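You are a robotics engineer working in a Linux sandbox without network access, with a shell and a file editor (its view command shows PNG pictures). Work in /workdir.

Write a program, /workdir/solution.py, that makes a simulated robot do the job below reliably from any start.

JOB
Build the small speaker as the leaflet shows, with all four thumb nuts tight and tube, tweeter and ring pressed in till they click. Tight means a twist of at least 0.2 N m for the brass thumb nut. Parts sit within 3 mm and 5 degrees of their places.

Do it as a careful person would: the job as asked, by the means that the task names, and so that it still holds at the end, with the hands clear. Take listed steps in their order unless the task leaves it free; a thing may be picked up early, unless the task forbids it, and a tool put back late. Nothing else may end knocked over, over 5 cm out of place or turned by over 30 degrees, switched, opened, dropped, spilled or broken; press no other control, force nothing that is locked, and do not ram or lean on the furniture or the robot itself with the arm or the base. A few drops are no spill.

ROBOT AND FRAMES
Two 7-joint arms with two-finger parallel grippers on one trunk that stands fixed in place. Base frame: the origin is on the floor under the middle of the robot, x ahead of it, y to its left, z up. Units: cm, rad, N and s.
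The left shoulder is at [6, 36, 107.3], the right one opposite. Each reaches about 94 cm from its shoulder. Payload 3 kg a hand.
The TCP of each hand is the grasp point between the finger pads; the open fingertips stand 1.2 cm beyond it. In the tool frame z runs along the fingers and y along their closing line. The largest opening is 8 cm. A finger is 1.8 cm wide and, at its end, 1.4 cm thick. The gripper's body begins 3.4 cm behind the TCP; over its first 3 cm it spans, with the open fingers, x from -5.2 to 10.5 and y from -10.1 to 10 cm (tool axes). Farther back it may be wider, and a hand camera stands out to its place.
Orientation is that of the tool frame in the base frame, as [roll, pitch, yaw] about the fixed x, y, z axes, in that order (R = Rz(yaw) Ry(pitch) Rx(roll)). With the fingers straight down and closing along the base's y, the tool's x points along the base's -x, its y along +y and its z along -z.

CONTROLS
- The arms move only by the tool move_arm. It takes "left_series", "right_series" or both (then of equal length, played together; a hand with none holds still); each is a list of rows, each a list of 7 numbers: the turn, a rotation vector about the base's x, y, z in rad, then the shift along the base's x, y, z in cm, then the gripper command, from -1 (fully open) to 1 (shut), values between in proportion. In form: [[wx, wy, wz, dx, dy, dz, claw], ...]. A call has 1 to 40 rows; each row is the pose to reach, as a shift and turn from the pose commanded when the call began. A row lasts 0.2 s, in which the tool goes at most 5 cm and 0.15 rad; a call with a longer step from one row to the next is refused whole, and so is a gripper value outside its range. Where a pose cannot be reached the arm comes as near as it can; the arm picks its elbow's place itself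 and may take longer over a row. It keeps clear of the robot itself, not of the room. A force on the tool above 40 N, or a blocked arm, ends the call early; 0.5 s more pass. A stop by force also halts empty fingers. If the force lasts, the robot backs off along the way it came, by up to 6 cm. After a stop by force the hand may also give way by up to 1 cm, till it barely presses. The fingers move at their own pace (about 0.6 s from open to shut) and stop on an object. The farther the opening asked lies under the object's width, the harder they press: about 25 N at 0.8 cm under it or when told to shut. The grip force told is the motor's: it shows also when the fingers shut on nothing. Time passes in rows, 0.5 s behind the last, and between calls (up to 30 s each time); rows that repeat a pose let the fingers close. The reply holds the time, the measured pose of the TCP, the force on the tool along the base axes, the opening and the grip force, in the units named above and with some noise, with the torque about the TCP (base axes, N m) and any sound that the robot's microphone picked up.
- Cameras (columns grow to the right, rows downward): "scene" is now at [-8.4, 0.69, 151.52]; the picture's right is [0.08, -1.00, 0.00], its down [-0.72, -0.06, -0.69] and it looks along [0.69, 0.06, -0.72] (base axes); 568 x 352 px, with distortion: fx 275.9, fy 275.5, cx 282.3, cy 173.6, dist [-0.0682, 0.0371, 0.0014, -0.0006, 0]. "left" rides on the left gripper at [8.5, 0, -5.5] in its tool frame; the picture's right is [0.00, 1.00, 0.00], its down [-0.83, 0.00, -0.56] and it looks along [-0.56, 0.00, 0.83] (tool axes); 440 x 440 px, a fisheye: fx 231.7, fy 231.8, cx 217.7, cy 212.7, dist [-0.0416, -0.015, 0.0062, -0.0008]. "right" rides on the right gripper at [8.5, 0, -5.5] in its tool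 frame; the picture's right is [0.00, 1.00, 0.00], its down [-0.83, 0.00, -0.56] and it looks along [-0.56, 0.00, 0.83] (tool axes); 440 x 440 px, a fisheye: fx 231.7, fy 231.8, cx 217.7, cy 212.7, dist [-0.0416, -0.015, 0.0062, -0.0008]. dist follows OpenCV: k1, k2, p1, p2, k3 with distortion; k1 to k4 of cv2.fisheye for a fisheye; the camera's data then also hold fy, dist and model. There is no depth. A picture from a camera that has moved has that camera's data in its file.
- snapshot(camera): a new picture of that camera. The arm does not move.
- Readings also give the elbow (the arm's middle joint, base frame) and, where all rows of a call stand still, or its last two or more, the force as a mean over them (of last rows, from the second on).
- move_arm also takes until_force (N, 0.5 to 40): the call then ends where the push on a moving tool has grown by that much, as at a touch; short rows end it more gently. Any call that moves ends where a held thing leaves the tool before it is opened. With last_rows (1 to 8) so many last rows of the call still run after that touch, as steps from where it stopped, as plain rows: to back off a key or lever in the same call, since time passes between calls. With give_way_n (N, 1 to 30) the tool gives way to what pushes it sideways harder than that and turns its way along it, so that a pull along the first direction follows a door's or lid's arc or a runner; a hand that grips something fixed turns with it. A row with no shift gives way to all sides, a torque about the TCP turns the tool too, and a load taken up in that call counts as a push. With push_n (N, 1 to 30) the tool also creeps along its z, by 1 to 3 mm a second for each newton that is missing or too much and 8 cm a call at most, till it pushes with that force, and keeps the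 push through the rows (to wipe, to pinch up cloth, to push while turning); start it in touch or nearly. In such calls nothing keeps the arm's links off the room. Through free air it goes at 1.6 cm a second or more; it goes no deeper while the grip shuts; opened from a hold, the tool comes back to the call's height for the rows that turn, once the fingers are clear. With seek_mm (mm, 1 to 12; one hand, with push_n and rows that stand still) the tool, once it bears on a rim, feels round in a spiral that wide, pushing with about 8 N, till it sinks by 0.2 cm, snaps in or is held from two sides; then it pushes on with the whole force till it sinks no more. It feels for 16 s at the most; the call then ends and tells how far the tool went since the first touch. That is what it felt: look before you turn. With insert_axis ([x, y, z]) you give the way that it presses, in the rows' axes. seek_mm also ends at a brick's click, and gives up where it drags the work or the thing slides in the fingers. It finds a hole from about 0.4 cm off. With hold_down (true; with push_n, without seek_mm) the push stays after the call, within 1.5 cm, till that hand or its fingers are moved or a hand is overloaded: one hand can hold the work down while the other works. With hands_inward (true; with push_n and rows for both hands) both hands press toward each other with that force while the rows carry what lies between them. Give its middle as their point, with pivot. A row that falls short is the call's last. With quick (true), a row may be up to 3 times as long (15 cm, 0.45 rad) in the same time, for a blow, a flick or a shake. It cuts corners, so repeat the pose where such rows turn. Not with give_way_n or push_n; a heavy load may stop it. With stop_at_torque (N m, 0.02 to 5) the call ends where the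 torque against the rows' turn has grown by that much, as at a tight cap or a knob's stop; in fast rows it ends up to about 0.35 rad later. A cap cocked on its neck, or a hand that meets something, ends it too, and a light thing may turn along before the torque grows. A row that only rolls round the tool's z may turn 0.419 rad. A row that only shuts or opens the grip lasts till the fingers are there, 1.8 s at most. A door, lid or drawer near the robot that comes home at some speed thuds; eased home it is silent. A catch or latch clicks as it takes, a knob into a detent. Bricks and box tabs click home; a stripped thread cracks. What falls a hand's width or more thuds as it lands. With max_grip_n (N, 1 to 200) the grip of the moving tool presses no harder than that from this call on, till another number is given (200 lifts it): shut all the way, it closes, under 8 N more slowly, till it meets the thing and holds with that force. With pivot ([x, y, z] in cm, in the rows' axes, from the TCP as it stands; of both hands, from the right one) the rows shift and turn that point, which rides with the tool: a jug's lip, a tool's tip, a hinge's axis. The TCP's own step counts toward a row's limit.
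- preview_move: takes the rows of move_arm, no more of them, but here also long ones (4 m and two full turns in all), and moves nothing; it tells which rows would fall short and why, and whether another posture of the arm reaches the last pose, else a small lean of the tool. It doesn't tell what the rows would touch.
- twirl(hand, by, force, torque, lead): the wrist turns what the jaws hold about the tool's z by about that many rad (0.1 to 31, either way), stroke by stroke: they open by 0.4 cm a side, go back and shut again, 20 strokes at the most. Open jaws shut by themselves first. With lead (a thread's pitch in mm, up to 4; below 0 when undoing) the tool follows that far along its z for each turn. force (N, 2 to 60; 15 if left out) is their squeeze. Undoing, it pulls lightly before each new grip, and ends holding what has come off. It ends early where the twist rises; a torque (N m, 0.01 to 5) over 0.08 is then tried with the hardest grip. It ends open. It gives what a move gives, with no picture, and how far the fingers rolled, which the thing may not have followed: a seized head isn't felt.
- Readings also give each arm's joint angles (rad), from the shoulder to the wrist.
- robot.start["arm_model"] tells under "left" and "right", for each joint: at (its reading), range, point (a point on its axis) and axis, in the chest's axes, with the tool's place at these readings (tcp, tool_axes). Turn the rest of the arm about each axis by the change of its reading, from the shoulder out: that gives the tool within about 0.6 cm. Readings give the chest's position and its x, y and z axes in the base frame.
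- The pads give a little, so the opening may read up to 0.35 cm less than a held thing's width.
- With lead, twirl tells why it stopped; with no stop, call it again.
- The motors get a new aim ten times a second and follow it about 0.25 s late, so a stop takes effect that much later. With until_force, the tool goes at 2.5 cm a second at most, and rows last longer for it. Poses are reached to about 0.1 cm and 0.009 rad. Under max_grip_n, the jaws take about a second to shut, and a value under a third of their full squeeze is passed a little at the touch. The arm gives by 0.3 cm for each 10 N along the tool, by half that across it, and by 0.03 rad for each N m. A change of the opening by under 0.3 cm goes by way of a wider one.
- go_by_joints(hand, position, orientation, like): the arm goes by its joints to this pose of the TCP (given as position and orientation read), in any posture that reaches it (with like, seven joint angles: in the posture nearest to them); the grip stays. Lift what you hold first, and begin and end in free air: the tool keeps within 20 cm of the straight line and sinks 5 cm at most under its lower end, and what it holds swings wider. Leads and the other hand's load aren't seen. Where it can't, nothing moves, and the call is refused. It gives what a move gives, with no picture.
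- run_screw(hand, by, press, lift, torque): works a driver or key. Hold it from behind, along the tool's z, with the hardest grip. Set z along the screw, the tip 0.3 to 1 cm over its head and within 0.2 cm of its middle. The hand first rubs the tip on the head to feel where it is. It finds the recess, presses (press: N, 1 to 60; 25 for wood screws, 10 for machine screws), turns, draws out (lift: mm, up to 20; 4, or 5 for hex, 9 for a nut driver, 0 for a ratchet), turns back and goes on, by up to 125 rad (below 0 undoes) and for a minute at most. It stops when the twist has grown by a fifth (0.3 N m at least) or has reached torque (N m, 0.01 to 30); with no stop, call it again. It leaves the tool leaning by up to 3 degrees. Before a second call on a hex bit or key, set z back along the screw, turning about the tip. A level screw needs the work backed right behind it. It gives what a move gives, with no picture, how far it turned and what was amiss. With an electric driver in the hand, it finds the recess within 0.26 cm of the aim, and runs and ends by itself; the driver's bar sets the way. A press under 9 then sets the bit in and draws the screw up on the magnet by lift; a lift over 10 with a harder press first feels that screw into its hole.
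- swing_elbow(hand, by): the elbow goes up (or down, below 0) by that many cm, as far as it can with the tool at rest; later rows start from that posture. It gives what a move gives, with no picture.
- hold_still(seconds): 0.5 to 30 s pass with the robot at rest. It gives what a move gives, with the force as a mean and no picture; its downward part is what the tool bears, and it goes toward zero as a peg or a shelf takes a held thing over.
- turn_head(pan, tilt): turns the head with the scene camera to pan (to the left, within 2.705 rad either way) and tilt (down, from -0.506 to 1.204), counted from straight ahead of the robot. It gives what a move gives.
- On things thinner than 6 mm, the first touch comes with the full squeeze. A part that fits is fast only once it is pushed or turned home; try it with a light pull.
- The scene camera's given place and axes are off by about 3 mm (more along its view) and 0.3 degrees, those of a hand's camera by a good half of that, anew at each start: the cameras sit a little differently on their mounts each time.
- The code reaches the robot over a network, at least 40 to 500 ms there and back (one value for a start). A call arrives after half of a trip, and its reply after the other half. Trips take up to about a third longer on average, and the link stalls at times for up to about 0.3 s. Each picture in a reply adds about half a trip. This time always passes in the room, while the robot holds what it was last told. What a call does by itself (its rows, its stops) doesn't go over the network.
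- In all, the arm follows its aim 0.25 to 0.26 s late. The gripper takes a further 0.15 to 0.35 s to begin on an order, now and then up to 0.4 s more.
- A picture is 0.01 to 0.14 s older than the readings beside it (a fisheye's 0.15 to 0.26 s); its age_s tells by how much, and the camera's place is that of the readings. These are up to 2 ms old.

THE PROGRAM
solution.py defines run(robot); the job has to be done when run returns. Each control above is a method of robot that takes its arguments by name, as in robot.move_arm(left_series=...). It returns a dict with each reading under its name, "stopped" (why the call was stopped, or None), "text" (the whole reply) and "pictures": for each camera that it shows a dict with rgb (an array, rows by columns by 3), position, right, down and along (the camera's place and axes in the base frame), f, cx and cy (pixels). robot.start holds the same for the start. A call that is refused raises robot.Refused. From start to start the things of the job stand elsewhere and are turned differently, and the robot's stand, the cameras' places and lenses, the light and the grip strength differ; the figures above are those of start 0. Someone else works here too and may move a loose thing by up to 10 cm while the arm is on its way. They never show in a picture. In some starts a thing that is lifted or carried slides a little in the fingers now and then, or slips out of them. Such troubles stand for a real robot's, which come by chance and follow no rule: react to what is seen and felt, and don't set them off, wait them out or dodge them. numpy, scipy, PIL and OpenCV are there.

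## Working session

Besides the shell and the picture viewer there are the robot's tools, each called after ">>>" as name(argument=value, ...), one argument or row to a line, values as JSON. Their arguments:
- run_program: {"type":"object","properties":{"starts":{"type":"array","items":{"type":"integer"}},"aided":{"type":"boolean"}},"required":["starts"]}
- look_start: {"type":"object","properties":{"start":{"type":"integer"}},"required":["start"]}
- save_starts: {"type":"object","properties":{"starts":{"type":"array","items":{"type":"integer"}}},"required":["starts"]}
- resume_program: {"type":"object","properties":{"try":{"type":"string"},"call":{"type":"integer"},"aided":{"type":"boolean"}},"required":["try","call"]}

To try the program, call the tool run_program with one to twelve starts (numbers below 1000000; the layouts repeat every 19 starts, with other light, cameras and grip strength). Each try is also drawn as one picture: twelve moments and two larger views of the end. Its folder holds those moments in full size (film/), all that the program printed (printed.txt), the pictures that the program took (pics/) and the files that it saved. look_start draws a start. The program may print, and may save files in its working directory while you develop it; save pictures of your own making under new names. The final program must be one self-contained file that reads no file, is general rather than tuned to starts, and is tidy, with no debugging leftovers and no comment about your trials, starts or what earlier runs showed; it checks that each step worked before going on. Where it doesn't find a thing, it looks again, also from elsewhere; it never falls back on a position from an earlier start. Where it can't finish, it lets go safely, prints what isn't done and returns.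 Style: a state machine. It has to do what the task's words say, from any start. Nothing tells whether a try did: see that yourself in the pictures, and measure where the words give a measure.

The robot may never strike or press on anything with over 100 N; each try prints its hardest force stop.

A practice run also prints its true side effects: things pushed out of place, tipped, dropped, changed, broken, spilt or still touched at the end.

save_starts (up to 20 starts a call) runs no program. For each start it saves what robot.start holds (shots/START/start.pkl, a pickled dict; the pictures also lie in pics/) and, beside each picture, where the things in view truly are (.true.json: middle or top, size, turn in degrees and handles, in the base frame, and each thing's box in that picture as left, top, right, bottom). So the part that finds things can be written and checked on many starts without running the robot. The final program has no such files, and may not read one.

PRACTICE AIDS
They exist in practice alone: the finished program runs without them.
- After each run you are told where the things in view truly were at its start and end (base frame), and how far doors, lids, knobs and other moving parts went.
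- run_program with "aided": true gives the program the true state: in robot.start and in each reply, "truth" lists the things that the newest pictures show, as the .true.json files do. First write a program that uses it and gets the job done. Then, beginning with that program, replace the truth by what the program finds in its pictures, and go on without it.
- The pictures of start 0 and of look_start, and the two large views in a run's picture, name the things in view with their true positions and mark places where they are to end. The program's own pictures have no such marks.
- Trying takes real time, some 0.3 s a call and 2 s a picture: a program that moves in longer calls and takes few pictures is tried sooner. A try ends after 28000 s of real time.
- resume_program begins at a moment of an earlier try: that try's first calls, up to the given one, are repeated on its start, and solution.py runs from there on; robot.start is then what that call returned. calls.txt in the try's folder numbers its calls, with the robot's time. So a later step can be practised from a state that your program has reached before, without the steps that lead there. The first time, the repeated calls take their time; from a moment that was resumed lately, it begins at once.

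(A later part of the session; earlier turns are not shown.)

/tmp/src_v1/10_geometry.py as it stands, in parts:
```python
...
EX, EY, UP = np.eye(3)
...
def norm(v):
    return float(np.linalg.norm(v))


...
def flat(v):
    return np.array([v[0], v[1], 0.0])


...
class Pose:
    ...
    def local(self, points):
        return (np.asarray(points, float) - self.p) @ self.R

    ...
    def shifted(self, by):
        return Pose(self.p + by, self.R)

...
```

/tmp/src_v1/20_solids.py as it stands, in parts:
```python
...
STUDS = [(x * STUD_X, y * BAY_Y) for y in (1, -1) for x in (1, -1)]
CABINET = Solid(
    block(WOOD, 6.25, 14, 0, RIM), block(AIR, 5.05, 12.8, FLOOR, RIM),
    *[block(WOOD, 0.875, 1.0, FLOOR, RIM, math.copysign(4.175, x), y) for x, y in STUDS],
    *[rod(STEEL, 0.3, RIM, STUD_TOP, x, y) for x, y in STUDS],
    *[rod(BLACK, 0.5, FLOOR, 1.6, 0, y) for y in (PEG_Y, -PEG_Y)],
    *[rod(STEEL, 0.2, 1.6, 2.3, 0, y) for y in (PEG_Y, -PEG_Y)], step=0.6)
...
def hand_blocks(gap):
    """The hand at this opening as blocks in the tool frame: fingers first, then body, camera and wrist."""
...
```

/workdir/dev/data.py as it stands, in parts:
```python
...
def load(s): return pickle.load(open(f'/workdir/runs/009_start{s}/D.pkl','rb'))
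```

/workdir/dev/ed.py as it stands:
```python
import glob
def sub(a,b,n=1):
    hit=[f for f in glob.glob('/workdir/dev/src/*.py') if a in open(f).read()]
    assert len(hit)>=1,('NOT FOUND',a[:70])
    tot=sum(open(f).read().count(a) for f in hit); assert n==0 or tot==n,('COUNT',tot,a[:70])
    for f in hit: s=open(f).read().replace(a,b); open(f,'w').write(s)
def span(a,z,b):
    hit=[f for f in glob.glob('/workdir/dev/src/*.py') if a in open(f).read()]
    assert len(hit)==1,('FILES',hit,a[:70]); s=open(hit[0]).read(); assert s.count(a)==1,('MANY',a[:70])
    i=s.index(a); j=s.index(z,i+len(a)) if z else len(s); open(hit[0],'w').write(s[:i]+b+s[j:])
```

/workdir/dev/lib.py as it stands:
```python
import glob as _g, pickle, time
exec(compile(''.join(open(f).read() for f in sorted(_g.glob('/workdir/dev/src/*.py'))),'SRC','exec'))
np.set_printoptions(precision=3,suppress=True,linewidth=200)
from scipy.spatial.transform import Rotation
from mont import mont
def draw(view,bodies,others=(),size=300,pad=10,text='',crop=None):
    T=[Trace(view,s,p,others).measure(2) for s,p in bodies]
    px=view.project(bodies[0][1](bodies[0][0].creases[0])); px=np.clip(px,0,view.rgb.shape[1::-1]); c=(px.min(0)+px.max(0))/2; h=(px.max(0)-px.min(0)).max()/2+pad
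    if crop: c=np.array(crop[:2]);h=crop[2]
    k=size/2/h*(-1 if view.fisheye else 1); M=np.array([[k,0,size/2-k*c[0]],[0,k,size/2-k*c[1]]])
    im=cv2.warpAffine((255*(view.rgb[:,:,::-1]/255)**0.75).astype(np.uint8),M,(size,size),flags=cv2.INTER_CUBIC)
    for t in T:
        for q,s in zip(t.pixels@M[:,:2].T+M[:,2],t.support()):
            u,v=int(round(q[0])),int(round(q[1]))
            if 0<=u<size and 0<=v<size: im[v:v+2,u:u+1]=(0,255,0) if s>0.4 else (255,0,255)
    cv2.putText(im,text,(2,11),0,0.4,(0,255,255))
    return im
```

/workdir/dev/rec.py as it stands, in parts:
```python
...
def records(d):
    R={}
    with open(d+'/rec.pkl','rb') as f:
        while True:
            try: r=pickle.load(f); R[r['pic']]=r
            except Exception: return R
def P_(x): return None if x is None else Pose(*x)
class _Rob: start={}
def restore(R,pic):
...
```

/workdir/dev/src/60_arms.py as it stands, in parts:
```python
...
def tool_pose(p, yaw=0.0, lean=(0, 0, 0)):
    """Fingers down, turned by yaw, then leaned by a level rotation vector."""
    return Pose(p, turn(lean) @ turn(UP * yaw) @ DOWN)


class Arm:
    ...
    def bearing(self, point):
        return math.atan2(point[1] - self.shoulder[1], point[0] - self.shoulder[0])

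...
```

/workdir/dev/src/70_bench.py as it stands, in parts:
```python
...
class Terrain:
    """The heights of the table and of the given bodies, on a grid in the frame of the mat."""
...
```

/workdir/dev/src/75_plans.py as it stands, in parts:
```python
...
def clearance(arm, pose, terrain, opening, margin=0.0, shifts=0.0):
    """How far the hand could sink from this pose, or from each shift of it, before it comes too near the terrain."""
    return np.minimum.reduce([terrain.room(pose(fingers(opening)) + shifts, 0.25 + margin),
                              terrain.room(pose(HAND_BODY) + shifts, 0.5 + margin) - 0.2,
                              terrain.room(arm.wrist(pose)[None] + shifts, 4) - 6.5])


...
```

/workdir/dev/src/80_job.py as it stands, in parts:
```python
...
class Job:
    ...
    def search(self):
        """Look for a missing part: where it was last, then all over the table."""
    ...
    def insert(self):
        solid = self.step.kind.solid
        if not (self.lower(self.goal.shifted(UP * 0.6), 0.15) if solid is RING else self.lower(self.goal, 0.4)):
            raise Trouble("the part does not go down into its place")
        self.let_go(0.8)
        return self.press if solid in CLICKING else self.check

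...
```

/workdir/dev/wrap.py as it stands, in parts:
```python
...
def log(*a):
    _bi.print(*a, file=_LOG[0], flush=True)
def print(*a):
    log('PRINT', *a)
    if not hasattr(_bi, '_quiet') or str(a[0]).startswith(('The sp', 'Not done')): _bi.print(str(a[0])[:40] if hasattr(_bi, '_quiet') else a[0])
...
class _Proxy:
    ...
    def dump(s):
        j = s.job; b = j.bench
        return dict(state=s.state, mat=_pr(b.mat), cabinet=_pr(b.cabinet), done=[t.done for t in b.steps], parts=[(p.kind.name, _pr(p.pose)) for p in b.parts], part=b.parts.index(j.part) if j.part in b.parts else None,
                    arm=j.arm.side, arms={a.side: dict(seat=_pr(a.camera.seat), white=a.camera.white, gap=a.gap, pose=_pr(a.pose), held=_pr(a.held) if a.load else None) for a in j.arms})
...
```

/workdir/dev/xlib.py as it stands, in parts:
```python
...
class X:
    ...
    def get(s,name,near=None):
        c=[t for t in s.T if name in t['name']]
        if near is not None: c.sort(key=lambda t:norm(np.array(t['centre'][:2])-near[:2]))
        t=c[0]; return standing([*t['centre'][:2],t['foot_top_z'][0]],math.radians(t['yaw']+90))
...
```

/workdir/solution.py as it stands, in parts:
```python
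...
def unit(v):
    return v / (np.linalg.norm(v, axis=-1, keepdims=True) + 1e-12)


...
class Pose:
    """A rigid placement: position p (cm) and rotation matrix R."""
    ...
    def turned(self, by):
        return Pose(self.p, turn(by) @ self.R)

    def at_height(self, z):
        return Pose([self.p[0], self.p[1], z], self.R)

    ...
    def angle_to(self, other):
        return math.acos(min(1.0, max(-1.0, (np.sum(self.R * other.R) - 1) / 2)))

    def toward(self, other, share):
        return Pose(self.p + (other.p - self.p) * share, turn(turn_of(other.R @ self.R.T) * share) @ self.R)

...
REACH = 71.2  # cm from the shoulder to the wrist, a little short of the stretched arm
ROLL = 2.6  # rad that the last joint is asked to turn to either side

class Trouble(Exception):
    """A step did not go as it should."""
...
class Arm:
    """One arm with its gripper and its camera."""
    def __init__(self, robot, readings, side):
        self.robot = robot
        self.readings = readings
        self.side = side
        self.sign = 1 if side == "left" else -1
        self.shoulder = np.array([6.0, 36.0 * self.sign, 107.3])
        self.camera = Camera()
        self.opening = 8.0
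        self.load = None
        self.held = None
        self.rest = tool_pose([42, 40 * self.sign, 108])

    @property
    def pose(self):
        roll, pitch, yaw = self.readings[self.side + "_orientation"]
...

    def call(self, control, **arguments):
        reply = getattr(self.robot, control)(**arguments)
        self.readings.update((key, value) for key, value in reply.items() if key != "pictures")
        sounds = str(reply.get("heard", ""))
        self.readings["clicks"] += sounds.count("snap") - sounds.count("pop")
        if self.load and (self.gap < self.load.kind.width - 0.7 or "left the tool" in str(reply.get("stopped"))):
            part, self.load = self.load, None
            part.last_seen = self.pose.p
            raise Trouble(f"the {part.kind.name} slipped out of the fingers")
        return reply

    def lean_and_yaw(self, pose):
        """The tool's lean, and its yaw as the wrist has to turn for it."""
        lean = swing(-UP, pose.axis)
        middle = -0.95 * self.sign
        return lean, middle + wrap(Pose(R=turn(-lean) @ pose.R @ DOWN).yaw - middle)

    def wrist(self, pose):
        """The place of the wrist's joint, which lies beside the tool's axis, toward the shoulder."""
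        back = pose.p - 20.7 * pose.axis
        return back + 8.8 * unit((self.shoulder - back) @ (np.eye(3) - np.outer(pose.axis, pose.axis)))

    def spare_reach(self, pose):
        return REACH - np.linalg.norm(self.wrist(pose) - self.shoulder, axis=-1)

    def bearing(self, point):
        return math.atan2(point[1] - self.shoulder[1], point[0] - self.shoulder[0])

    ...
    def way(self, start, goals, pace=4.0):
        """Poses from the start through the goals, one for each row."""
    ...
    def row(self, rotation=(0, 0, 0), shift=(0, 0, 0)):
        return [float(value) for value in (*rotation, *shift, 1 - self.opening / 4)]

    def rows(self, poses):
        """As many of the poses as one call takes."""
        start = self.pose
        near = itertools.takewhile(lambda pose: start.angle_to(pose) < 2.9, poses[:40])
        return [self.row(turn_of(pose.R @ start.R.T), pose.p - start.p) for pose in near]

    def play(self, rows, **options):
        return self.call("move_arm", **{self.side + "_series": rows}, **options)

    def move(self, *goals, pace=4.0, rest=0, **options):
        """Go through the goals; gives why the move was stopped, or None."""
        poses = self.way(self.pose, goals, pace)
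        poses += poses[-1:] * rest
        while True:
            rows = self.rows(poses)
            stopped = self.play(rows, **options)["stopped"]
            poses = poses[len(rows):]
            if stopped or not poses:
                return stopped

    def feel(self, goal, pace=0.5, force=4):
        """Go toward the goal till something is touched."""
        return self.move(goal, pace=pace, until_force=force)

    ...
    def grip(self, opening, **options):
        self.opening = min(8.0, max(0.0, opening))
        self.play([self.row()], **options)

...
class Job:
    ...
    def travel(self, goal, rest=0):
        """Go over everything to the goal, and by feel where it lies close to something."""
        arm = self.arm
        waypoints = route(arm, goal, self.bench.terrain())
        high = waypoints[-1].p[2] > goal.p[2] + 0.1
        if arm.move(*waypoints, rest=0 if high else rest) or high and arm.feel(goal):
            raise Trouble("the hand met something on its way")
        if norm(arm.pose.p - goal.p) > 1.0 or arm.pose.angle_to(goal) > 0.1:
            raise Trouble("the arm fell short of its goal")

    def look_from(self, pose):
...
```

View /tmp/m.png

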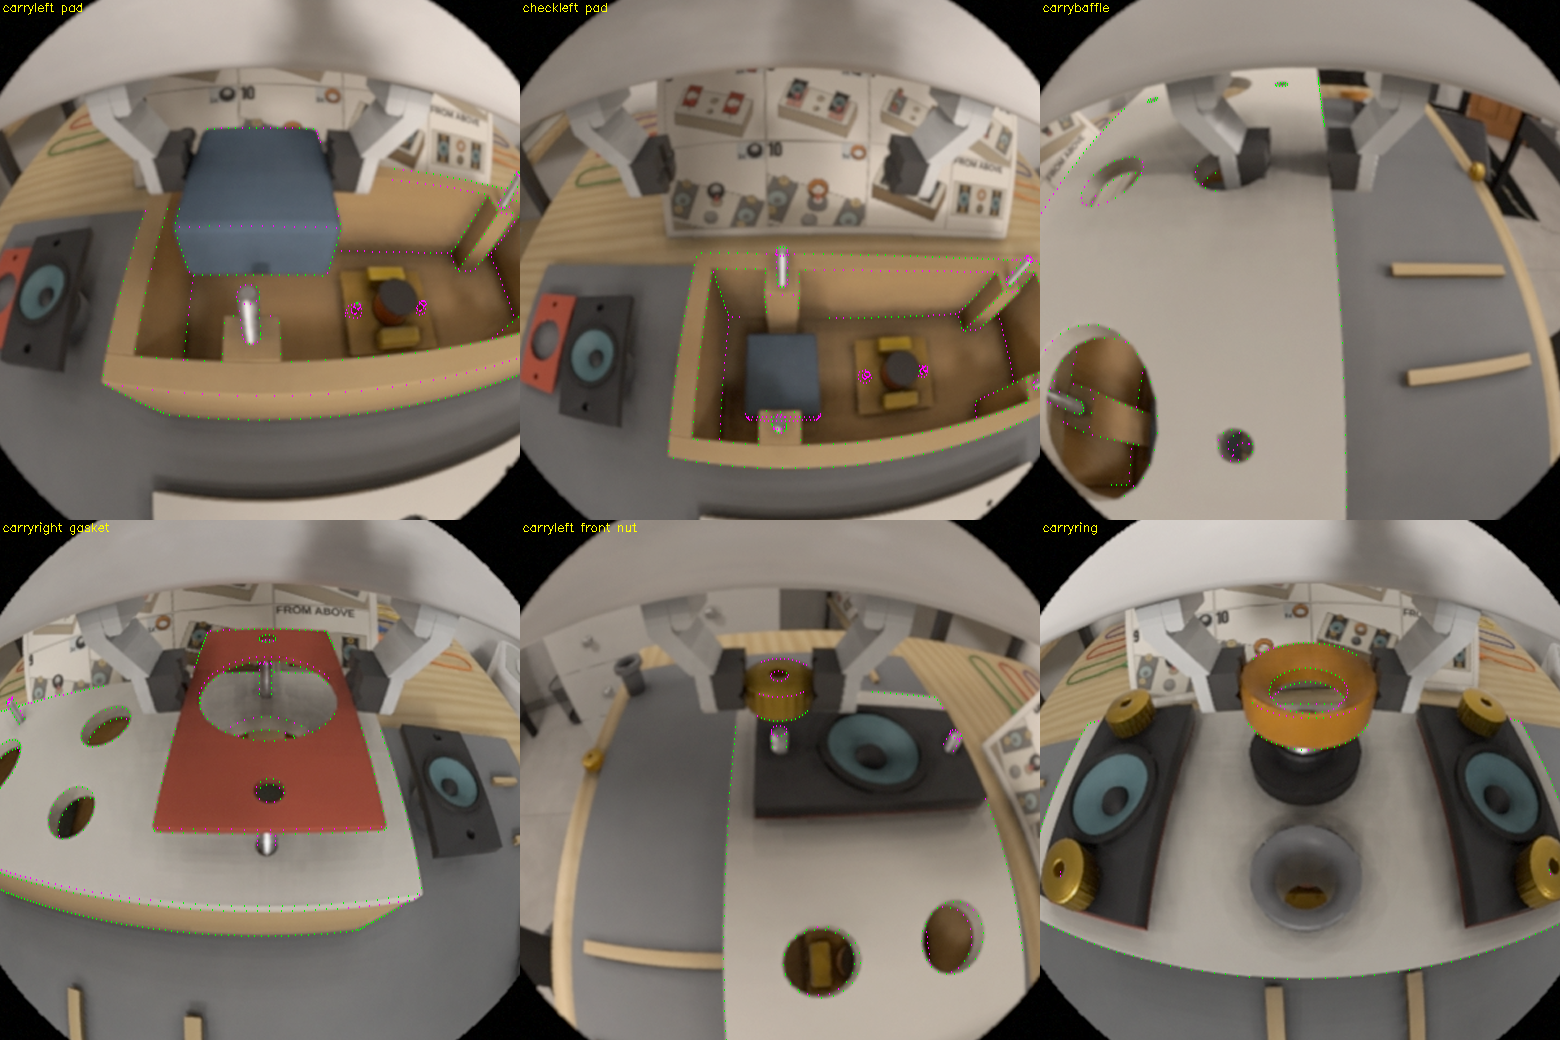

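```bash
cd /workdir/dev; cat > /tmp/a.py <<'E'
import sys; sys.path.insert(0,'/workdir/dev')
from rec import *
R=records('/workdir/runs/021_start9')
pic=max(R); j=restore(R,pic); b=j.bench; arm=j.arms[1]
T=Terrain(b.mat,[(CABINET,b.cabinet)])
studs=b.cabinet([(x,y,z) for x,y in STUDS for z in np.arange(8,11.01,0.25)])
def dist(pose,gap):
    q=pose.local(studs); d=[]
    for _,_,x,y,z0,z1,a,c in hand_blocks(gap):
        e=np.maximum(abs(q-[x,y,(z0+z1)/2])-[a,c,(z1-z0)/2],0); d.append(np.linalg.norm(e,axis=1).min())
    return min(d)-0.3
out=[]
for dx,dy,yaw,roll,pitch in itertools.product((-1,-0.5,0,0.5,1),(-1.6,-1.2,-0.8,0,0.4),np.arange(-0.6,0.61,0.1),(0,0.1,0.2,0.3),(0,)):
    pose=b.cabinet@tool_pose([0,0,0],yaw,EX*roll+EY*pitch); pose=pose.shifted(b.cabinet([dx,8.5+dy,3.7+1.4*roll])-pose(UP*1.2))
    out.append((dist(pose,0),clearance(arm,pose,T,0),dx,dy,yaw,roll))
out=np.array(sorted(out,reverse=True))
for r in (0,0.1,0.2,0.3): print(out[out[:,5]==r][:4]); 
print(out[(abs(out[:,4])<0.01)&(out[:,2]==0)][:8])
E
OMP_NUM_THREADS=1 python /tmp/a.py; cd ..; for s in 9 7 17 14; do grep -m1 -B6 "PRINT" runs/021_start$s/log.txt | sed -E 's/ +/ /g' | cut -c1-160; done; cat dev/mk.sh; sed -n 1,3p runs/021_start9/calls.txt; sed -n 289,293p runs/021_start4/calls.txt | cut -c1-200
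```

```text
[[ 0.6    0.101 -0.5   -1.6   -0.3    0.   ]
 [ 0.6    0.101 -0.5   -1.6   -0.4    0.   ]
 [ 0.6    0.101 -0.5   -1.2   -0.4    0.   ]
 [ 0.543  0.1   -0.5   -0.8   -0.5    0.   ]]
[[ 0.949 -0.229 -0.5   -1.6   -0.2    0.1  ]
 [ 0.83  -0.695 -0.5   -1.2   -0.3    0.1  ]
 [ 0.713 -0.695 -0.5   -1.6   -0.3    0.1  ]
 [ 0.684 -0.711 -1.    -1.6   -0.4    0.1  ]]
[[ 0.98  -1.1   -0.5   -1.2   -0.2    0.2  ]
 [ 0.92  -1.1   -0.5   -1.6   -0.2    0.2  ]
 [ 0.848  1.086 -0.5   -1.6   -0.1    0.2  ]
 [ 0.784  0.908  0.    -1.6   -0.1    0.2  ]]
[[ 1.1    0.834  0.    -1.6   -0.     0.3  ]
 [ 0.953 -2.003 -0.5   -0.8   -0.2    0.3  ]
 [ 0.908  0.948 -0.5   -1.6   -0.1    0.3  ]
 [ 0.906  0.963  0.5   -1.6    0.1    0.3  ]]
[[ 1.1    0.834  0.    -1.6   -0.     0.3  ]
 [ 0.869  0.834  0.    -1.2   -0.     0.3  ]
 [ 0.671  1.009  0.    -1.6   -0.     0.2  ]
 [ 0.471  0.834  0.    -0.8   -0.     0.3  ]
 [ 0.273 -1.275  0.    -1.2   -0.     0.2  ]
 [ 0.082 -1.508  0.    -1.6   -0.     0.1  ]
 [-0.12  -1.275  0.    -0.8   -0.     0.2  ]
 [-0.288 -1.102  0.     0.    -0.     0.3  ]]
 80 pic 28 left
 cab True cabinet [71.52 -7.74 73.76] yaw0 tilt0.0 ERR [ 0.02 -0.04 -0.04] tilt 0 dyaw 0
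 81 t202 move_ l[14][-0. -0. -1.4 -2.34 -5.04 0.97 -1. ] -> [72.29 -4.17 92.36] F[ 0.7 0.2 -0.3] T0.01 gap8.03/0 j7 -0.67 
 82 pic 29 left
 cab True cabinet [71.52 -7.75 73.76] yaw0 tilt0.0 ERR [ 0.02 -0.05 -0.04] tilt 0 dyaw 0
 sight True pad [71.11 0.66 74.95] yaw0 tilt0.0 ERR [-0.09 -0.04 -0.04] tilt 0 dyaw 0
PRINT left pad: the part does not sit in its place
 78 pic 28 left
 cab True cabinet [71.45 -2.69 73.75] yaw0 tilt0.0 ERR [-0.05 0.01 -0.05] tilt 0 dyaw 0
 79 t173 move_ l[14][ 0. -0. -1.33 -1.88 -4.89 -2.08 -1. ] -> [72.52 0.9 89.32] F[ 0.5 0.4 -0.3] T-0.02 gap7.98/0 j7 -0.59 
 80 pic 29 left
 cab True cabinet [71.44 -2.72 73.75] yaw0 tilt0.0 ERR [-0.06 -0.02 -0.05] tilt 0 dyaw 0
 sight True pad [71.11 5.73 74.96] yaw-179 tilt0.0 ERR [-0.19 -0.07 -0.03] tilt 0 dyaw -0
PRINT left pad: the part does not sit in its place
 103 pic 33 left
 cab True cabinet [ 72.25 -12.49 73.76] yaw0 tilt0.1 ERR [ 0.05 0.1 -0.04] tilt 0 dyaw 0
 104 t199 move_ l[18][ 0.22 0.04 -1.75 -2.48 -5.74 0.84 -1. ] -> [71.47 -8.98 92.51] F[-0.7 -0.3 -0.2] T0.01 gap8.03/0 j7 -1.01 
 105 pic 34 left
 cab True cabinet [ 72.24 -12.5 73.76] yaw0 tilt0.1 ERR [ 0.04 0.1 -0.04] tilt 0 dyaw 0
 sight True pad [72.23 -4.36 74.7 ] yaw1 tilt4.8 ERR [ 0.03 -0.02 -0.3 ] tilt 0 dyaw 1
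PRINT left pad: the part does not sit in its place
 103 pic 33 right
 cab True cabinet [67.11 0.53 73.75] yaw0 tilt0.1 ERR [ 0.01 -0.06 -0.05] tilt 0 dyaw 0
 104 t203 move_ r[14][ 0.01 0. 1.32 -1.79 4.92 0.96 -1. ] -> [68.44 -2.65 92.37] F[-0.5 -0.8 -0.2] T-0.02 gap7.99/0 j7 -0.53 
 105 pic 34 right
 cab True cabinet [67.1 0.53 73.75] yaw0 tilt0.1 ERR [-0.01 -0.07 -0.05] tilt 0 dyaw 0
 sight True pad [66.98 -7.66 74.95] yaw0 tilt0.0 ERR [-0.12 -0.06 -0.04] tilt 0 dyaw -1
PRINT right pad: the part does not sit in its place
#!/bin/bash
# experiment build: mk.sh script.py
cd /workdir/dev; cat src/[1-6]*.py xlib.py $1 > ../solution.py
1 3.2 s move_arm
2 5.5 s move_arm
3 5.8 s snapshot
289 605.3 s move_arm
290 610.4 s move_arm
291 615.3 s move_arm
292 620.0 s move_arm
293 621.7 s move_arm
```

```bash
cd /workdir/dev; cp -r src src_021; cat > /tmp/e.py <<'E'
import sys; sys.path.insert(0,'/workdir/dev')
from ed import *
sub('''        self.rest = tool_pose([42, 40 * self.sign, 108])
''','''        self.rest = tool_pose([42, 40 * self.sign, 108])
        self.aim = self.pose
        self.doubt = 0.5
''')
span('    def call(self, control','    def lean_and_yaw','''    def call(self, control, **arguments):
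        reply = getattr(self.robot, control)(**arguments)
        self.readings.update((key, value) for key, value in reply.items() if key != "pictures")
        sounds = str(reply.get("heard", ""))
        self.readings["clicks"] += sounds.count("snap") - sounds.count("pop")
        if control == "move_arm":
            self.follow_aim(np.array(arguments[self.side + "_series"])[:, :6], reply["stopped"], arguments)
        if self.load and (self.gap < self.load.kind.width - 0.7 or "left the tool" in str(reply.get("stopped"))):
            part, self.load = self.load, None
            part.last_seen = self.pose.p
            raise Trouble(f"the {part.kind.name} slipped out of the fingers")
        return reply

    def follow_aim(self, rows, stopped, options):
        """Keep track of the commanded pose: rows count from it, and the measured pose scatters about it."""
        pose = self.pose
        steps = np.vstack(np.linspace(np.vstack([0 * rows[0], rows[:-1]]), rows, 16)) if stopped else rows[-1:]
        aim = min((self.aim.turned(step[:3]).shifted(step[3:]) for step in steps), key=pose.distance_to)
        if "push_n" in options:
            aim = aim.shifted(aim.axis * (aim.local(pose.p)[2] + GIVE * max(0, -self.force @ aim.axis)))
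        if "seek_mm" in options or "now the measured" in str(stopped) or pose.distance_to(aim) > 0.7:
            aim, self.doubt = pose, 0.5
        elif rows.any() and not stopped and norm(self.force) < 2.5:
            aim, self.doubt = aim.toward(pose, self.doubt), max(0.12, self.doubt / (1 + self.doubt))
        self.aim = aim

''')
sub('''ROLL = 2.6  #''','''GIVE = 0.05  # cm that the tool gives along its axis for each N
ROLL = 2.6  #''')
sub('''    def toward(self, other, share):''','''    def distance_to(self, other):
        """Shift and turn in one measure, in which 0.1 rad counts as 1 cm."""
        return math.hypot(norm(self.p - other.p), 10 * self.angle_to(other))

    def toward(self, other, share):''')
sub('''        start = self.pose
        near =''','''        start = self.aim
        near =''')
sub('''poses = self.way(self.pose, goals, pace)''','''poses = self.way(self.aim, goals, pace)''')
sub('''            poses = poses[len(rows):]
            if stopped or not poses:
                return stopped
''','''            if not stopped and "push_n" not in options and self.pose.distance_to(poses[len(rows) - 1]) > 1:
                raise Trouble("the arm fell short of its goal")
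            poses = self.way(self.aim, poses[len(rows):], pace)
            if stopped or not poses:
                return stopped
''')
sub('''        if norm(arm.pose.p - goal.p) > 1.0 or arm.pose.angle_to(goal) > 0.1:
            raise Trouble("the arm fell short of its goal")
''','')
E
python /tmp/e.py
sed -i 's/^class _Rob: start={}/class _Rob: start={s+k:[0,0,0] for s in ("left","right") for k in ("_position","_orientation")}/' rec.py
cat > xB.py <<'E'
def run(robot):
    rd={**robot.start,'clicks':0}; arm=Arm(robot,rd,'left')
    np.set_printoptions(precision=2,suppress=True,linewidth=200)
    cab=Pose([71.52,-7.72,73.78])
    def see(tag):
        T=arm.call('snapshot',camera='left')['truth']
        print(tag,[(t['centre'],t['yaw']) for t in T if 'cabinet' in t['name'] or 'pad' in t['name'] and abs(t['centre'][1])<3])
    rng=np.random.default_rng(0)
    for size in (0.003,0.02,0.05,0.1,0.3):
        E=[]
        for k in range(6):
            d=unit(rng.normal(size=3))*size; p=arm.pose.p; arm.play([arm.row(shift=d)]); E.append(arm.pose.p-p-d)
        print(size,np.sqrt((np.array(E)**2).mean(0)).round(3).tolist())
    top=tool_pose(cab([-0.5,7.3,14]),-0.4)
    arm.opening=0.3; arm.move(top,rest=1); see('before')
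    for force,shift,spin in ((1.5,(0.3,0,0),0),(3,(0,-0.5,0),0),(1.5,(0,0.5,0),0),(1.5,(0,0,0),0.08)):
        goal=top.at_height(cab.p[2]+4.9)
        s=arm.feel(goal.shifted(UP*0.6),pace=1); s2=arm.feel(goal.shifted(-UP*0.3),pace=0.1,force=1.5)
        print(' down',bool(s),bool(s2),cab.local(arm.pose.p),arm.force)
        arm.move(arm.aim,rest=3,push_n=force); print(' push',cab.local(arm.pose.p),arm.force,'aim',cab.local(arm.aim.p))
        arm.move(arm.aim.shifted(shift).turned(UP*spin),pace=0.1,push_n=force); print(' drag',cab.local(arm.pose.p),arm.force)
        arm.move(arm.aim.shifted(UP),top,pace=1.5,rest=1); see((force,shift,spin)); print(' aimerr',arm.pose.p-top.p)
E
cat xlib.py | head -5; cat src/[1-6]*.py xB.py > ../solution.py
```

```text
import pickle
np.set_printoptions(precision=2,suppress=True,linewidth=200)
class X:
    def __init__(s,robot):
        s.robot=robot; s.rd={k:v for k,v in robot.start.items() if k!='pictures'}
```

>>> resume_program(
  try="021_start9",
  call=82,
  aided=true,
)

```text
start 9: the program ran to its end; ended at 289 s after 56 calls; force stops 0; side effects: none; picture: runs/022_start9/film.png
truly, at the start (base frame, cm): open speaker cabinet middle [71.5, -7.7, 79.3], turned -90.0 degrees; crossover board middle [57.9, 22.9, 74.7], turned 95.0 degrees; speaker baffle middle [54.0, -7.7, 74.9], turned -90.0 degrees; damping pad middle [48.5, 11.6, 75.0], turned 159.0 degrees; fibre gasket middle [72.5, 24.8, 74.6], turned -90.0 degrees; small woofer middle [82.3, 22.8, 76.0], turned 179.0 degrees; damping pad middle [61.8, -27.6, 75.0], turned 19.0 degrees; fibre gasket middle [72.5, -40.2, 74.6], turned -90.0 degrees; small woofer middle [76.7, -31.0, 76.0], turned -109.0 degrees; brass thumb nut middle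 [63.7, 34.6, 73.7], turned 30.0 degrees; brass thumb nut middle [52.8, 34.7, 73.7], turned 131.0 degrees; brass thumb nut middle [59.2, -39.4, 74.5], turned 80.0 degrees; brass thumb nut middle [48.0, -31.4, 74.5], turned 149.0 degrees; dome tweeter middle [63.4, -49.6, 74.8], turned 15.0 degrees; waveguide ring middle [47.8, -42.0, 74.4], turned -84.0 degrees; bass tube middle [60.8, 12.6, 76.0], turned 147.0 degrees
truly, at the end (base frame, cm): open speaker cabinet middle [71.5, -7.7, 79.3], turned -90.0 degrees; crossover board middle [71.5, -7.7, 76.3], turned 90.0 degrees; speaker baffle middle [54.0, -7.7, 74.9], turned -90.0 degrees; damping pad middle [71.5, 0.7, 76.2], turned -89.0 degrees; fibre gasket middle [72.5, 24.8, 74.6], turned -90.0 degrees; small woofer middle [82.3, 22.8, 76.0], turned 179.0 degrees; damping pad middle [61.8, -27.6, 75.0], turned 19.0 degrees; fibre gasket middle [72.5, -40.2, 74.6], turned -90.0 degrees; small woofer middle [76.7, -31.0, 76.0], turned -109.0 degrees; brass thumb nut middle [63.7, 34.6, 73.7], turned 30.0 degrees; brass thumb nut middle [52.8, 34.7, 73.7], turned 131.0 degrees; brass thumb nut middle [59.2, -39.4, 74.5], turned 80.0 degrees; brass thumb nut middle [48.0, -31.4, 74.5], turned 149.0 degrees; dome tweeter middle [63.4, -49.6, 74.8], turned 15.0 degrees; waveguide ring middle [47.8, -42.0, 74.4], turned -84.0 degrees; bass tube middle [60.8, 12.6, 76.0], turned 147.0 degrees
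0.003 [0.002, 0.002, 0.003]
0.02 [0.014, 0.01, 0.009]
0.05 [0.036, 0.026, 0.048]
0.1 [0.026, 0.036, 0.075]
0.3 [0.048, 0.03, 0.078]
before [([71.5, -7.7, 79.3], -90.0), ([71.2, 0.7, 76.2], -90.0)]
 down False True [-0.47  7.36  4.94] [ 0.  -0.7  0.1]
 push [-0.47  7.35  4.93] [-0.1  1.   2. ] aim [-0.5   7.3   4.83]
 drag [-0.21  7.3   4.94] [0.1 0.3 0.6]
(1.5, (0.3, 0, 0), 0) [([71.5, -7.7, 79.3], -90.0), ([71.5, 0.7, 76.2], -90.0)]
 aimerr [ 0.1  -0.03  0.02]
 down False True [-0.54  7.29  4.93] [-0.6 -0.5 -0.2]
 push [-0.54  7.28  4.93] [-1.1  2.   2.7] aim [-0.5   7.3   4.79]
 drag [-0.46  6.86  4.94] [0.7 1.1 2. ]
(3, (0, -0.5, 0), 0) [([71.5, -7.7, 79.3], -90.0), ([71.6, 0.3, 76.2], -90.0)]
 aimerr [ 0.   -0.1  -0.05]
 down False True [-0.47  7.31  4.96] [-0.2  0.3  0.7]
 push [-0.46  7.31  4.96] [0.4 0.5 2.9] aim [-0.5   7.3   4.82]
 drag [-0.49  7.84  4.94] [0.  0.4 0.1]
(1.5, (0, 0.5, 0), 0) [([71.5, -7.7, 79.3], -90.0), ([71.5, 0.7, 76.2], -90.0)]
 aimerr [0.03 0.06 0.  ]
 down False True [-0.54  7.34  4.94] [0.6 0.1 0.3]
 push [-0.53  7.34  4.94] [-0.5 -0.4  2.7] aim [-0.5   7.3   4.81]
 drag [-0.56  7.35  4.94] [-0.1  0.  -0.2]
(1.5, (0, 0, 0), 0.08) [([71.5, -7.7, 79.3], -90.0), ([71.5, 0.7, 76.2], -89.0)]
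 aimerr [ 0.05  0.08 -0.04]
```

```bash
cd /workdir/dev; cat > xA.py <<'E'
def run(robot):
    rd={**robot.start,'clicks':0}; arm=Arm(robot,rd,'right')
    np.set_printoptions(precision=2,suppress=True,linewidth=200)
    def see(tag):
        T=arm.call('snapshot',camera='right')['truth']
        print(tag,[(t['centre'],t['yaw']) for t in T if 'cabinet' in t['name'] or 'nut' in t['name'] and t['centre'][2]>80])
    def tq(): return rd['right_ft_torque'][2]
    def steps(n,da,lim=9):
        out=[]
        for k in range(n):
            r=arm.play([arm.row(-UP*da)]*3); out.append('%.2f'%tq()+(' '+str(r['heard']) if 'heard' in r else ''))
            if abs(tq())>lim: break
        print(da,' '.join(out),'gap',arm.gap,'g',rd['right_gripper_force'])
    def back(a):
        arm.grip(3.4); arm.play([arm.row(UP*a*(k+1)/14) for k in range(14)])
    arm.opening=3.4; arm.move(tool_pose([67.6,-2.47,85.6],arm.lean_and_yaw(arm.pose)[1]))
    see('start'); arm.grip(0,max_grip_n=20)
    steps(14,0.35,0.06); see('touch')
    back(4.0); arm.grip(0,max_grip_n=20)
    steps(16,0.1,0.45); see('20N')
    back(1.5); arm.grip(0,max_grip_n=200)
    steps(24,0.1,0.8); see('33N')
E
cat src/[1-6]*.py xA.py > ../solution.py
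```

```text
(no output)
```

>>> resume_program(
  try="021_start4",
  call=291,
  aided=true,
)

```text
start 4: the program ran to its end; ended at 702 s after 59 calls; force stops 0; side effects: speaker nut3 is still touched; picture: runs/023_start4/film.png
truly, at the start (base frame, cm): open speaker cabinet middle [76.5, 2.3, 79.3], turned -90.0 degrees; crossover board middle [65.2, 42.9, 74.4], turned 159.0 degrees; speaker baffle middle [59.0, 2.3, 74.9], turned -90.0 degrees; damping pad middle [63.6, 30.4, 75.0], turned -29.0 degrees; fibre gasket middle [77.5, 34.8, 74.6], turned -90.0 degrees; small woofer middle [76.1, 25.1, 76.0], turned 95.0 degrees; damping pad middle [65.0, -19.2, 75.0], turned -86.0 degrees; fibre gasket middle [77.5, -30.2, 74.6], turned -90.0 degrees; small woofer middle [78.0, -19.2, 76.0], turned -93.0 degrees; brass thumb nut middle [50.0, 24.4, 73.7], turned 82.0 degrees; brass thumb nut middle [52.1, 44.5, 73.7], turned 7.0 degrees; brass thumb nut middle [50.1, -16.8, 74.2], turned 82.0 degrees; brass thumb nut middle [55.6, -39.8, 73.7], turned -51.0 degrees; dome tweeter middle [62.6, -27.0, 75.6], turned -107.0 degrees; waveguide ring middle [63.4, -36.5, 74.3], turned 18.0 degrees; bass tube middle [52.5, 35.0, 76.0], turned -78.0 degrees
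truly, at the end (base frame, cm): open speaker cabinet middle [72.0, 5.9, 79.3], turned -92.0 degrees; crossover board middle [72.1, 5.9, 76.3], turned 88.0 degrees; speaker baffle middle [72.0, 6.0, 82.2], turned -92.0 degrees; damping pad middle [72.3, 14.4, 76.2], turned -91.0 degrees; fibre gasket middle [72.4, 14.5, 82.8], turned -92.0 degrees; small woofer middle [72.4, 14.4, 81.8], turned 87.0 degrees; damping pad middle [71.6, -2.4, 76.2], turned -91.0 degrees; fibre gasket middle [71.7, -2.6, 82.8], turned -93.0 degrees; small woofer middle [71.7, -2.6, 81.8], turned -93.0 degrees; brass thumb nut middle [50.0, 24.4, 73.7], turned 82.0 degrees; brass thumb nut middle [52.1, 44.5, 73.7], turned 7.0 degrees; brass thumb nut middle [50.1, -16.8, 74.2], turned 82.0 degrees; brass thumb nut middle [67.6, -2.4, 84.6], turned -151.0 degrees; dome tweeter middle [62.6, -27.0, 75.6], turned -107.0 degrees; waveguide ring middle [63.4, -36.5, 74.3], turned 18.0 degrees; bass tube middle [52.5, 35.0, 76.0], turned -78.0 degrees
start [([72.0, 5.9, 79.3], -92.0), ([67.6, -2.4, 84.6], -8.0)]
0.35 -0.03 -0.03 0.00 0.00 -0.06 -0.06 -0.08 gap 2.29 g 18.8
touch [([72.1, 5.9, 79.3], -92.0), ([67.6, -2.5, 84.6], -124.0)]
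0.1 -0.03 -0.02 0.18 0.18 0.16 0.17 0.20 0.05 0.09 -0.03 -0.07 -0.08 0.19 0.18 -0.04 0.05 gap 2.43 g 20.2
20N [([72.1, 5.9, 79.3], -92.0), ([67.6, -2.4, 84.6], -139.0)]
0.1 0.02 -0.05 -0.12 0.15 0.32 0.37 0.20 0.15 0.16 0.16 0.05 -0.05 -0.08 0.43 0.35 0.17 0.05 0.09 -0.06 -0.17 -0.14 0.42 0.23 0.29 gap 2.38 g 33.0
33N [([72.0, 5.9, 79.3], -92.0), ([67.6, -2.4, 84.6], -151.0)]
```

```bash
cd /workdir/dev; cat > xA.py <<'E'
def run(robot):
    rd={**robot.start,'clicks':0}; arm=Arm(robot,rd,'right')
    np.set_printoptions(precision=2,suppress=True,linewidth=200)
    def see():
        T=arm.call('snapshot',camera='right')['truth']
        return [t['yaw'] for t in T if 'cabinet' in t['name'] or 'nut' in t['name'] and t['centre'][2]>80]
    def tq(): return rd['right_ft_torque'][2]
    def yaw(): return arm.lean_and_yaw(arm.pose)[1]
    def home():
        arm.grip(3.4); arm.move(tool_pose([67.6,-2.47,85.6],3.6))
    def tw(g,da,lim,tot=1.3):
        if yaw()<-0.9+tot: home()
        arm.opening=0; arm.play([arm.row()]*4,max_grip_n=g); t0=tq(); y=yaw()
        r=arm.play([arm.row(-UP*da*(k+1)) for k in range(round(tot/da))],stop_at_torque=lim)
        print('g',g,'da',da,'lim',lim,'T0 %.2f'%t0,'STOP' if r['stopped'] else '-','turned %.2f T %.2f'%(y-yaw(),tq()),'gap',arm.gap,see(),r.get('heard',''))
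    home(); print(see())
    tw(20,0.1,0.15,3.0)
    for lim in (0.2,0.25,0.3,0.35): tw(20,0.05,lim)
    for lim in (0.25,0.3,0.35,0.4): tw(20,0.15,lim)
    for lim in (0.3,0.4,0.5): tw(20,0.4,lim)
    for lim in (0.4,0.5,0.6,0.7): tw(200,0.1,lim)
    for lim in (0.7,0.9): tw(200,0.4,lim)
E
cat src/[1-6]*.py xA.py > ../solution.py
```

```text
(no output)
```

>>> resume_program(
  try="021_start4",
  call=291,
  aided=true,
)

```text
start 4: the program ran to its end; ended at 736 s after 69 calls; force stops 0; side effects: speaker nut3 is still touched; picture: runs/024_start4/film.png
truly, at the start (base frame, cm): open speaker cabinet middle [76.5, 2.3, 79.3], turned -90.0 degrees; crossover board middle [65.2, 42.9, 74.4], turned 159.0 degrees; speaker baffle middle [59.0, 2.3, 74.9], turned -90.0 degrees; damping pad middle [63.6, 30.4, 75.0], turned -29.0 degrees; fibre gasket middle [77.5, 34.8, 74.6], turned -90.0 degrees; small woofer middle [76.1, 25.1, 76.0], turned 95.0 degrees; damping pad middle [65.0, -19.2, 75.0], turned -86.0 degrees; fibre gasket middle [77.5, -30.2, 74.6], turned -90.0 degrees; small woofer middle [78.0, -19.2, 76.0], turned -93.0 degrees; brass thumb nut middle [50.0, 24.4, 73.7], turned 82.0 degrees; brass thumb nut middle [52.1, 44.5, 73.7], turned 7.0 degrees; brass thumb nut middle [50.1, -16.8, 74.2], turned 82.0 degrees; brass thumb nut middle [55.6, -39.8, 73.7], turned -51.0 degrees; dome tweeter middle [62.6, -27.0, 75.6], turned -107.0 degrees; waveguide ring middle [63.4, -36.5, 74.3], turned 18.0 degrees; bass tube middle [52.5, 35.0, 76.0], turned -78.0 degrees
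truly, at the end (base frame, cm): open speaker cabinet middle [72.0, 5.8, 79.3], turned -93.0 degrees; speaker baffle middle [72.0, 5.9, 82.2], turned -93.0 degrees; damping pad middle [72.2, 14.3, 76.2], turned -91.0 degrees; fibre gasket middle [72.4, 14.4, 82.8], turned -93.0 degrees; small woofer middle [72.3, 14.4, 81.8], turned 87.0 degrees; fibre gasket middle [71.6, -2.7, 82.8], turned -93.0 degrees; small woofer middle [71.7, -2.6, 81.8], turned -93.0 degrees; brass thumb nut middle [50.0, 24.4, 73.7], turned 82.0 degrees; brass thumb nut middle [52.1, 44.5, 73.7], turned 7.0 degrees; brass thumb nut middle [50.1, -16.8, 74.2], turned 82.0 degrees; brass thumb nut middle [67.5, -2.5, 84.6], turned -150.0 degrees; dome tweeter middle [62.6, -27.0, 75.6], turned -107.0 degrees; waveguide ring middle [63.4, -36.5, 74.3], turned 18.0 degrees; bass tube middle [52.5, 35.0, 76.0], turned -78.0 degrees; grey work board middle [69.5, 2.3, 73.7], turned -90.0 degrees; speaker leaflet middle [101.6, 2.7, 86.3], turned -88.0 degrees
[-92.0, -8.0]
g 20 da 0.1 lim 0.15 T0 0.00 STOP turned 2.15 T -0.07 gap 2.27 [-92.0, -119.0] 
g 20 da 0.05 lim 0.2 T0 -0.01 STOP turned 0.11 T -0.06 gap 2.27 [-92.0, -125.0] 
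g 20 da 0.05 lim 0.25 T0 -0.04 STOP turned 0.09 T -0.16 gap 2.28 [-92.0, -130.0] 
g 20 da 0.05 lim 0.3 T0 -0.11 STOP turned 0.07 T -0.13 gap 2.29 [-92.0, -135.0] 
g 20 da 0.05 lim 0.35 T0 0.02 STOP turned 0.07 T -0.11 gap 2.26 [-92.0, -138.0] 
g 20 da 0.15 lim 0.25 T0 -0.05 STOP turned 0.02 T 0.15 gap 2.26 [-92.0, -139.0] 
g 20 da 0.15 lim 0.3 T0 0.01 STOP turned 0.03 T 0.11 gap 2.28 [-92.0, -140.0] 
g 20 da 0.15 lim 0.35 T0 0.04 - turned 1.35 T -0.10 gap 2.37 [-92.0, -140.0] 
g 20 da 0.15 lim 0.4 T0 -0.04 - turned 1.35 T 0.12 gap 2.43 [-92.0, -141.0] 
g 20 da 0.4 lim 0.3 T0 0.01 - turned 1.20 T -0.01 gap 2.28 [-92.0, -141.0] 
g 20 da 0.4 lim 0.4 T0 0.00 - turned 1.21 T 0.01 gap 2.41 [-92.0, -141.0] 
g 20 da 0.4 lim 0.5 T0 -0.01 - turned 1.21 T 0.11 gap 2.43 [-93.0, -141.0] 
g 200 da 0.1 lim 0.4 T0 -0.01 - turned 1.30 T -0.02 gap 2.32 [-93.0, -146.0] 
g 200 da 0.1 lim 0.5 T0 -0.18 - turned 1.29 T 0.06 gap 2.42 [-93.0, -147.0] 
g 200 da 0.1 lim 0.6 T0 0.02 - turned 1.29 T 0.27 gap 2.39 [-92.0, -148.0] 
g 200 da 0.1 lim 0.7 T0 0.17 - turned 1.32 T -0.26 gap 2.26 [-92.0, -149.0] 
g 200 da 0.4 lim 0.7 T0 -0.18 - turned 1.19 T 0.12 gap 2.41 [-93.0, -150.0] 
g 200 da 0.4 lim 0.9 T0 -0.14 - turned 1.18 T 0.29 gap 2.3 [-93.0, -150.0]
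```

```bash
cd /workdir/dev
cat > /tmp/a.py <<'E'
import sys,re,glob; sys.path.insert(0,'/workdir/dev')
from rec import *
S=pickle.load(open('/workdir/shots/0/start.pkl','rb'))
for s in ('left','right'): print(s,[j['range'] for j in S['arm_model'][s]['joints']] if 'joints' in S['arm_model'][s] else S['arm_model'][s])
D=[]
for d in glob.glob('/workdir/runs/021_*'):
    R=records(d); j7={}; last=None
    for l in open(d+'/log.txt'):
        m=re.search(r'j7 (\S+)',l)
        if m: last=float(m[1])
        m=re.search(r' pic (\d+) (left|right)',l)
        if m: j7[int(m[1])]=last
    j=restore(R,max(R))
    for pic,v in j7.items():
        a=[a for a in j.arms if a.side==R[pic]['cam']][0]; P=P_(R[pic]['arms'][a.side]['pose']); lean,yaw=a.lean_and_yaw(P)
        out=unit(flat(P.p-a.shoulder))
        D.append((a.sign,yaw-a.bearing(P.p),a.bearing(P.p),norm(flat(P.p-a.shoulder)),lean@np.cross(out,UP),lean@out,v,P.p[2]))
D=np.array(D); pickle.dump(D,open('/tmp/j7.pkl','wb'))
for s in (1,-1):
    A=D[(D[:,0]==s)&(D[:,6]>-3.6)&(D[:,6]<1.95)]
    for lo,hi in ((35,50),(50,60),(60,70),(70,90)):
        B=A[(A[:,3]>=lo)&(A[:,3]<hi)&(abs(A[:,4])<0.25)&(abs(A[:,5])<0.1)]
        X=np.c_[np.ones(len(B)),B[:,1],B[:,2]]; c=np.linalg.lstsq(X,B[:,6],rcond=None)[0]; r=B[:,6]-X@c
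        print(s,lo,len(B),c,r.std().round(2),abs(r).max().round(2))
    B=A[(abs(A[:,4])>0.25)&(A[:,7]<88)|(abs(A[:,5])>0.15)&(A[:,7]<88)]; print(np.c_[B[:,1:7],B[:,6]+B[:,1]][:12].round(2))
E
OMP_NUM_THREADS=1 python /tmp/a.py
```

```text
left {'at': [0.02251, -0.30473, -0.00227, 2.49844, -0.00087, 0.94789, 0.02042], 'range': [[-2.86234, 2.86234], [-1.72788, 1.72788], [-2.86234, 2.86234], [0.10472, 3.03687], [-2.86234, 2.86234], [-0.57596, 3.12414], [-3.64774, 2.07694]], 'point': [[6.0, 36.0, 0.0], [6.0, 36.0, 0.0], [-3.48, 36.21, 30.14], [4.39, 36.05, 32.62], [40.38, 35.31, 16.92], [40.38, 35.31, 16.92], [49.18, 35.12, 6.22]], 'axis': [[0.0, 0.0, -1.0], [0.0225, 0.9997, 0.0], [0.3, -0.0068, -0.9539], [0.0204, 0.9998, -0.0007], [-0.812, 0.017, 0.5834], [0.0209, 0.9998, 0.0], [0.0001, 0.0, 1.0]], 'slides': [False, False, False, False, False, False, False], 'tcp': [49.18, 35.12, -3.78], 'tool_axes': [[-1.0, 0.0005, 0.0001], [0.0005, 1.0, 0.0], [-0.0001, 0.0, -1.0]]}
right {'at': [0.55606, -0.27716, 0.15167, 2.33071, 0.04695, 1.08559, 0.68068], 'range': [[-2.86234, 2.86234], [-1.72788, 1.72788], [-2.86234, 2.86234], [0.10472, 3.03687], [-2.86234, 2.86234], [-0.57596, 3.12414], [-3.64774, 2.07694]], 'point': [[6.0, -36.0, 0.0], [6.0, -36.0, 0.0], [-1.34, -40.56, 30.39], [4.66, -35.36, 32.63], [33.81, -11.28, 22.0], [33.81, -11.28, 22.0], [40.65, -5.75, 11.3]], 'axis': [[0.0, 0.0, 1.0], [-0.5279, 0.8493, 0.0], [-0.2323, -0.1444, 0.9619], [-0.6452, 0.7629, -0.0413], [0.6876, 0.5563, -0.4666], [-0.6289, 0.7775, 0.0002], [-0.0003, 0.0, -1.0]], 'slides': [False, False, False, False, False, False, False], 'tcp': [40.65, -5.75, 1.3], 'tool_axes': [[-1.0, 0.0004, 0.0003], [0.0004, 1.0, 0.0], [-0.0003, 0.0, -1.0]]}
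1 35 15 [-0.325  0.829 -1.125] 0.3 0.61
1 50 41 [ 0.073  1.031 -0.155] 0.23 0.91
1 60 60 [0.171 0.822 0.145] 0.17 0.63
1 70 265 [ 0.13   0.94  -0.043] 0.1 0.66
[[ 0.57 -0.57 63.13 -0.38 -0.24  0.66  1.23]
 [ 0.57 -0.58 70.39 -0.37 -0.25  0.61  1.18]
 [ 0.69 -0.7  70.98 -0.34 -0.29  0.7   1.39]
 [ 0.69 -0.69 69.06 -0.35 -0.29  0.74  1.43]
 [ 0.48 -0.49 69.49 -0.4  -0.21  0.52  1.  ]
 [ 0.6  -0.6  69.83 -0.37 -0.25  0.63  1.23]
 [ 0.42 -0.43 69.38 -0.41 -0.19  0.46  0.88]
 [ 0.34  0.21 54.22 -0.05 -0.15  0.2   0.54]
 [ 0.52 -0.53 67.34 -0.38 -0.23  0.58  1.1 ]
 [ 0.63 -0.63 65.66 -0.37 -0.26  0.7   1.33]
 [ 0.48 -0.49 69.73 -0.4  -0.21  0.52  1.  ]
 [ 0.98  0.09 80.48  0.15  0.21  1.18  2.16]]
-1 35 7 [-0.031 -1.041  0.763] 0.15 0.29
-1 50 26 [ 0.088 -1.027  0.413] 0.16 0.43
-1 60 55 [ 0.035 -0.851  0.47 ] 0.17 0.59
-1 70 169 [-0.231 -1.009  0.764] 0.23 0.6
[[-0.62  0.62 65.76 -0.36  0.27  0.69  0.07]
 [-0.48  0.48 69.42 -0.39  0.21  0.52  0.04]
 [-0.38  0.38 63.26 -0.41  0.17  0.43  0.05]
 [-0.49  0.49 60.48 -0.39  0.21  0.53  0.04]
 [-0.55  0.55 69.96 -0.38  0.24  0.58  0.03]
 [-0.43  0.43 69.78 -0.41  0.19  0.46  0.03]
 [-0.59  0.59 70.26 -0.37  0.25  0.59  0.  ]
 [-0.59  0.59 68.99 -0.37  0.25  0.63  0.04]
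 [ 0.01  0.11 82.72  0.26  0.   -0.38 -0.37]
 [ 0.01  0.11 83.34  0.25  0.   -0.32 -0.31]
 [-0.56  0.56 62.08 -0.38  0.24  0.63  0.07]
 [-0.54  0.55 69.96 -0.38  0.23  0.57  0.03]]
```

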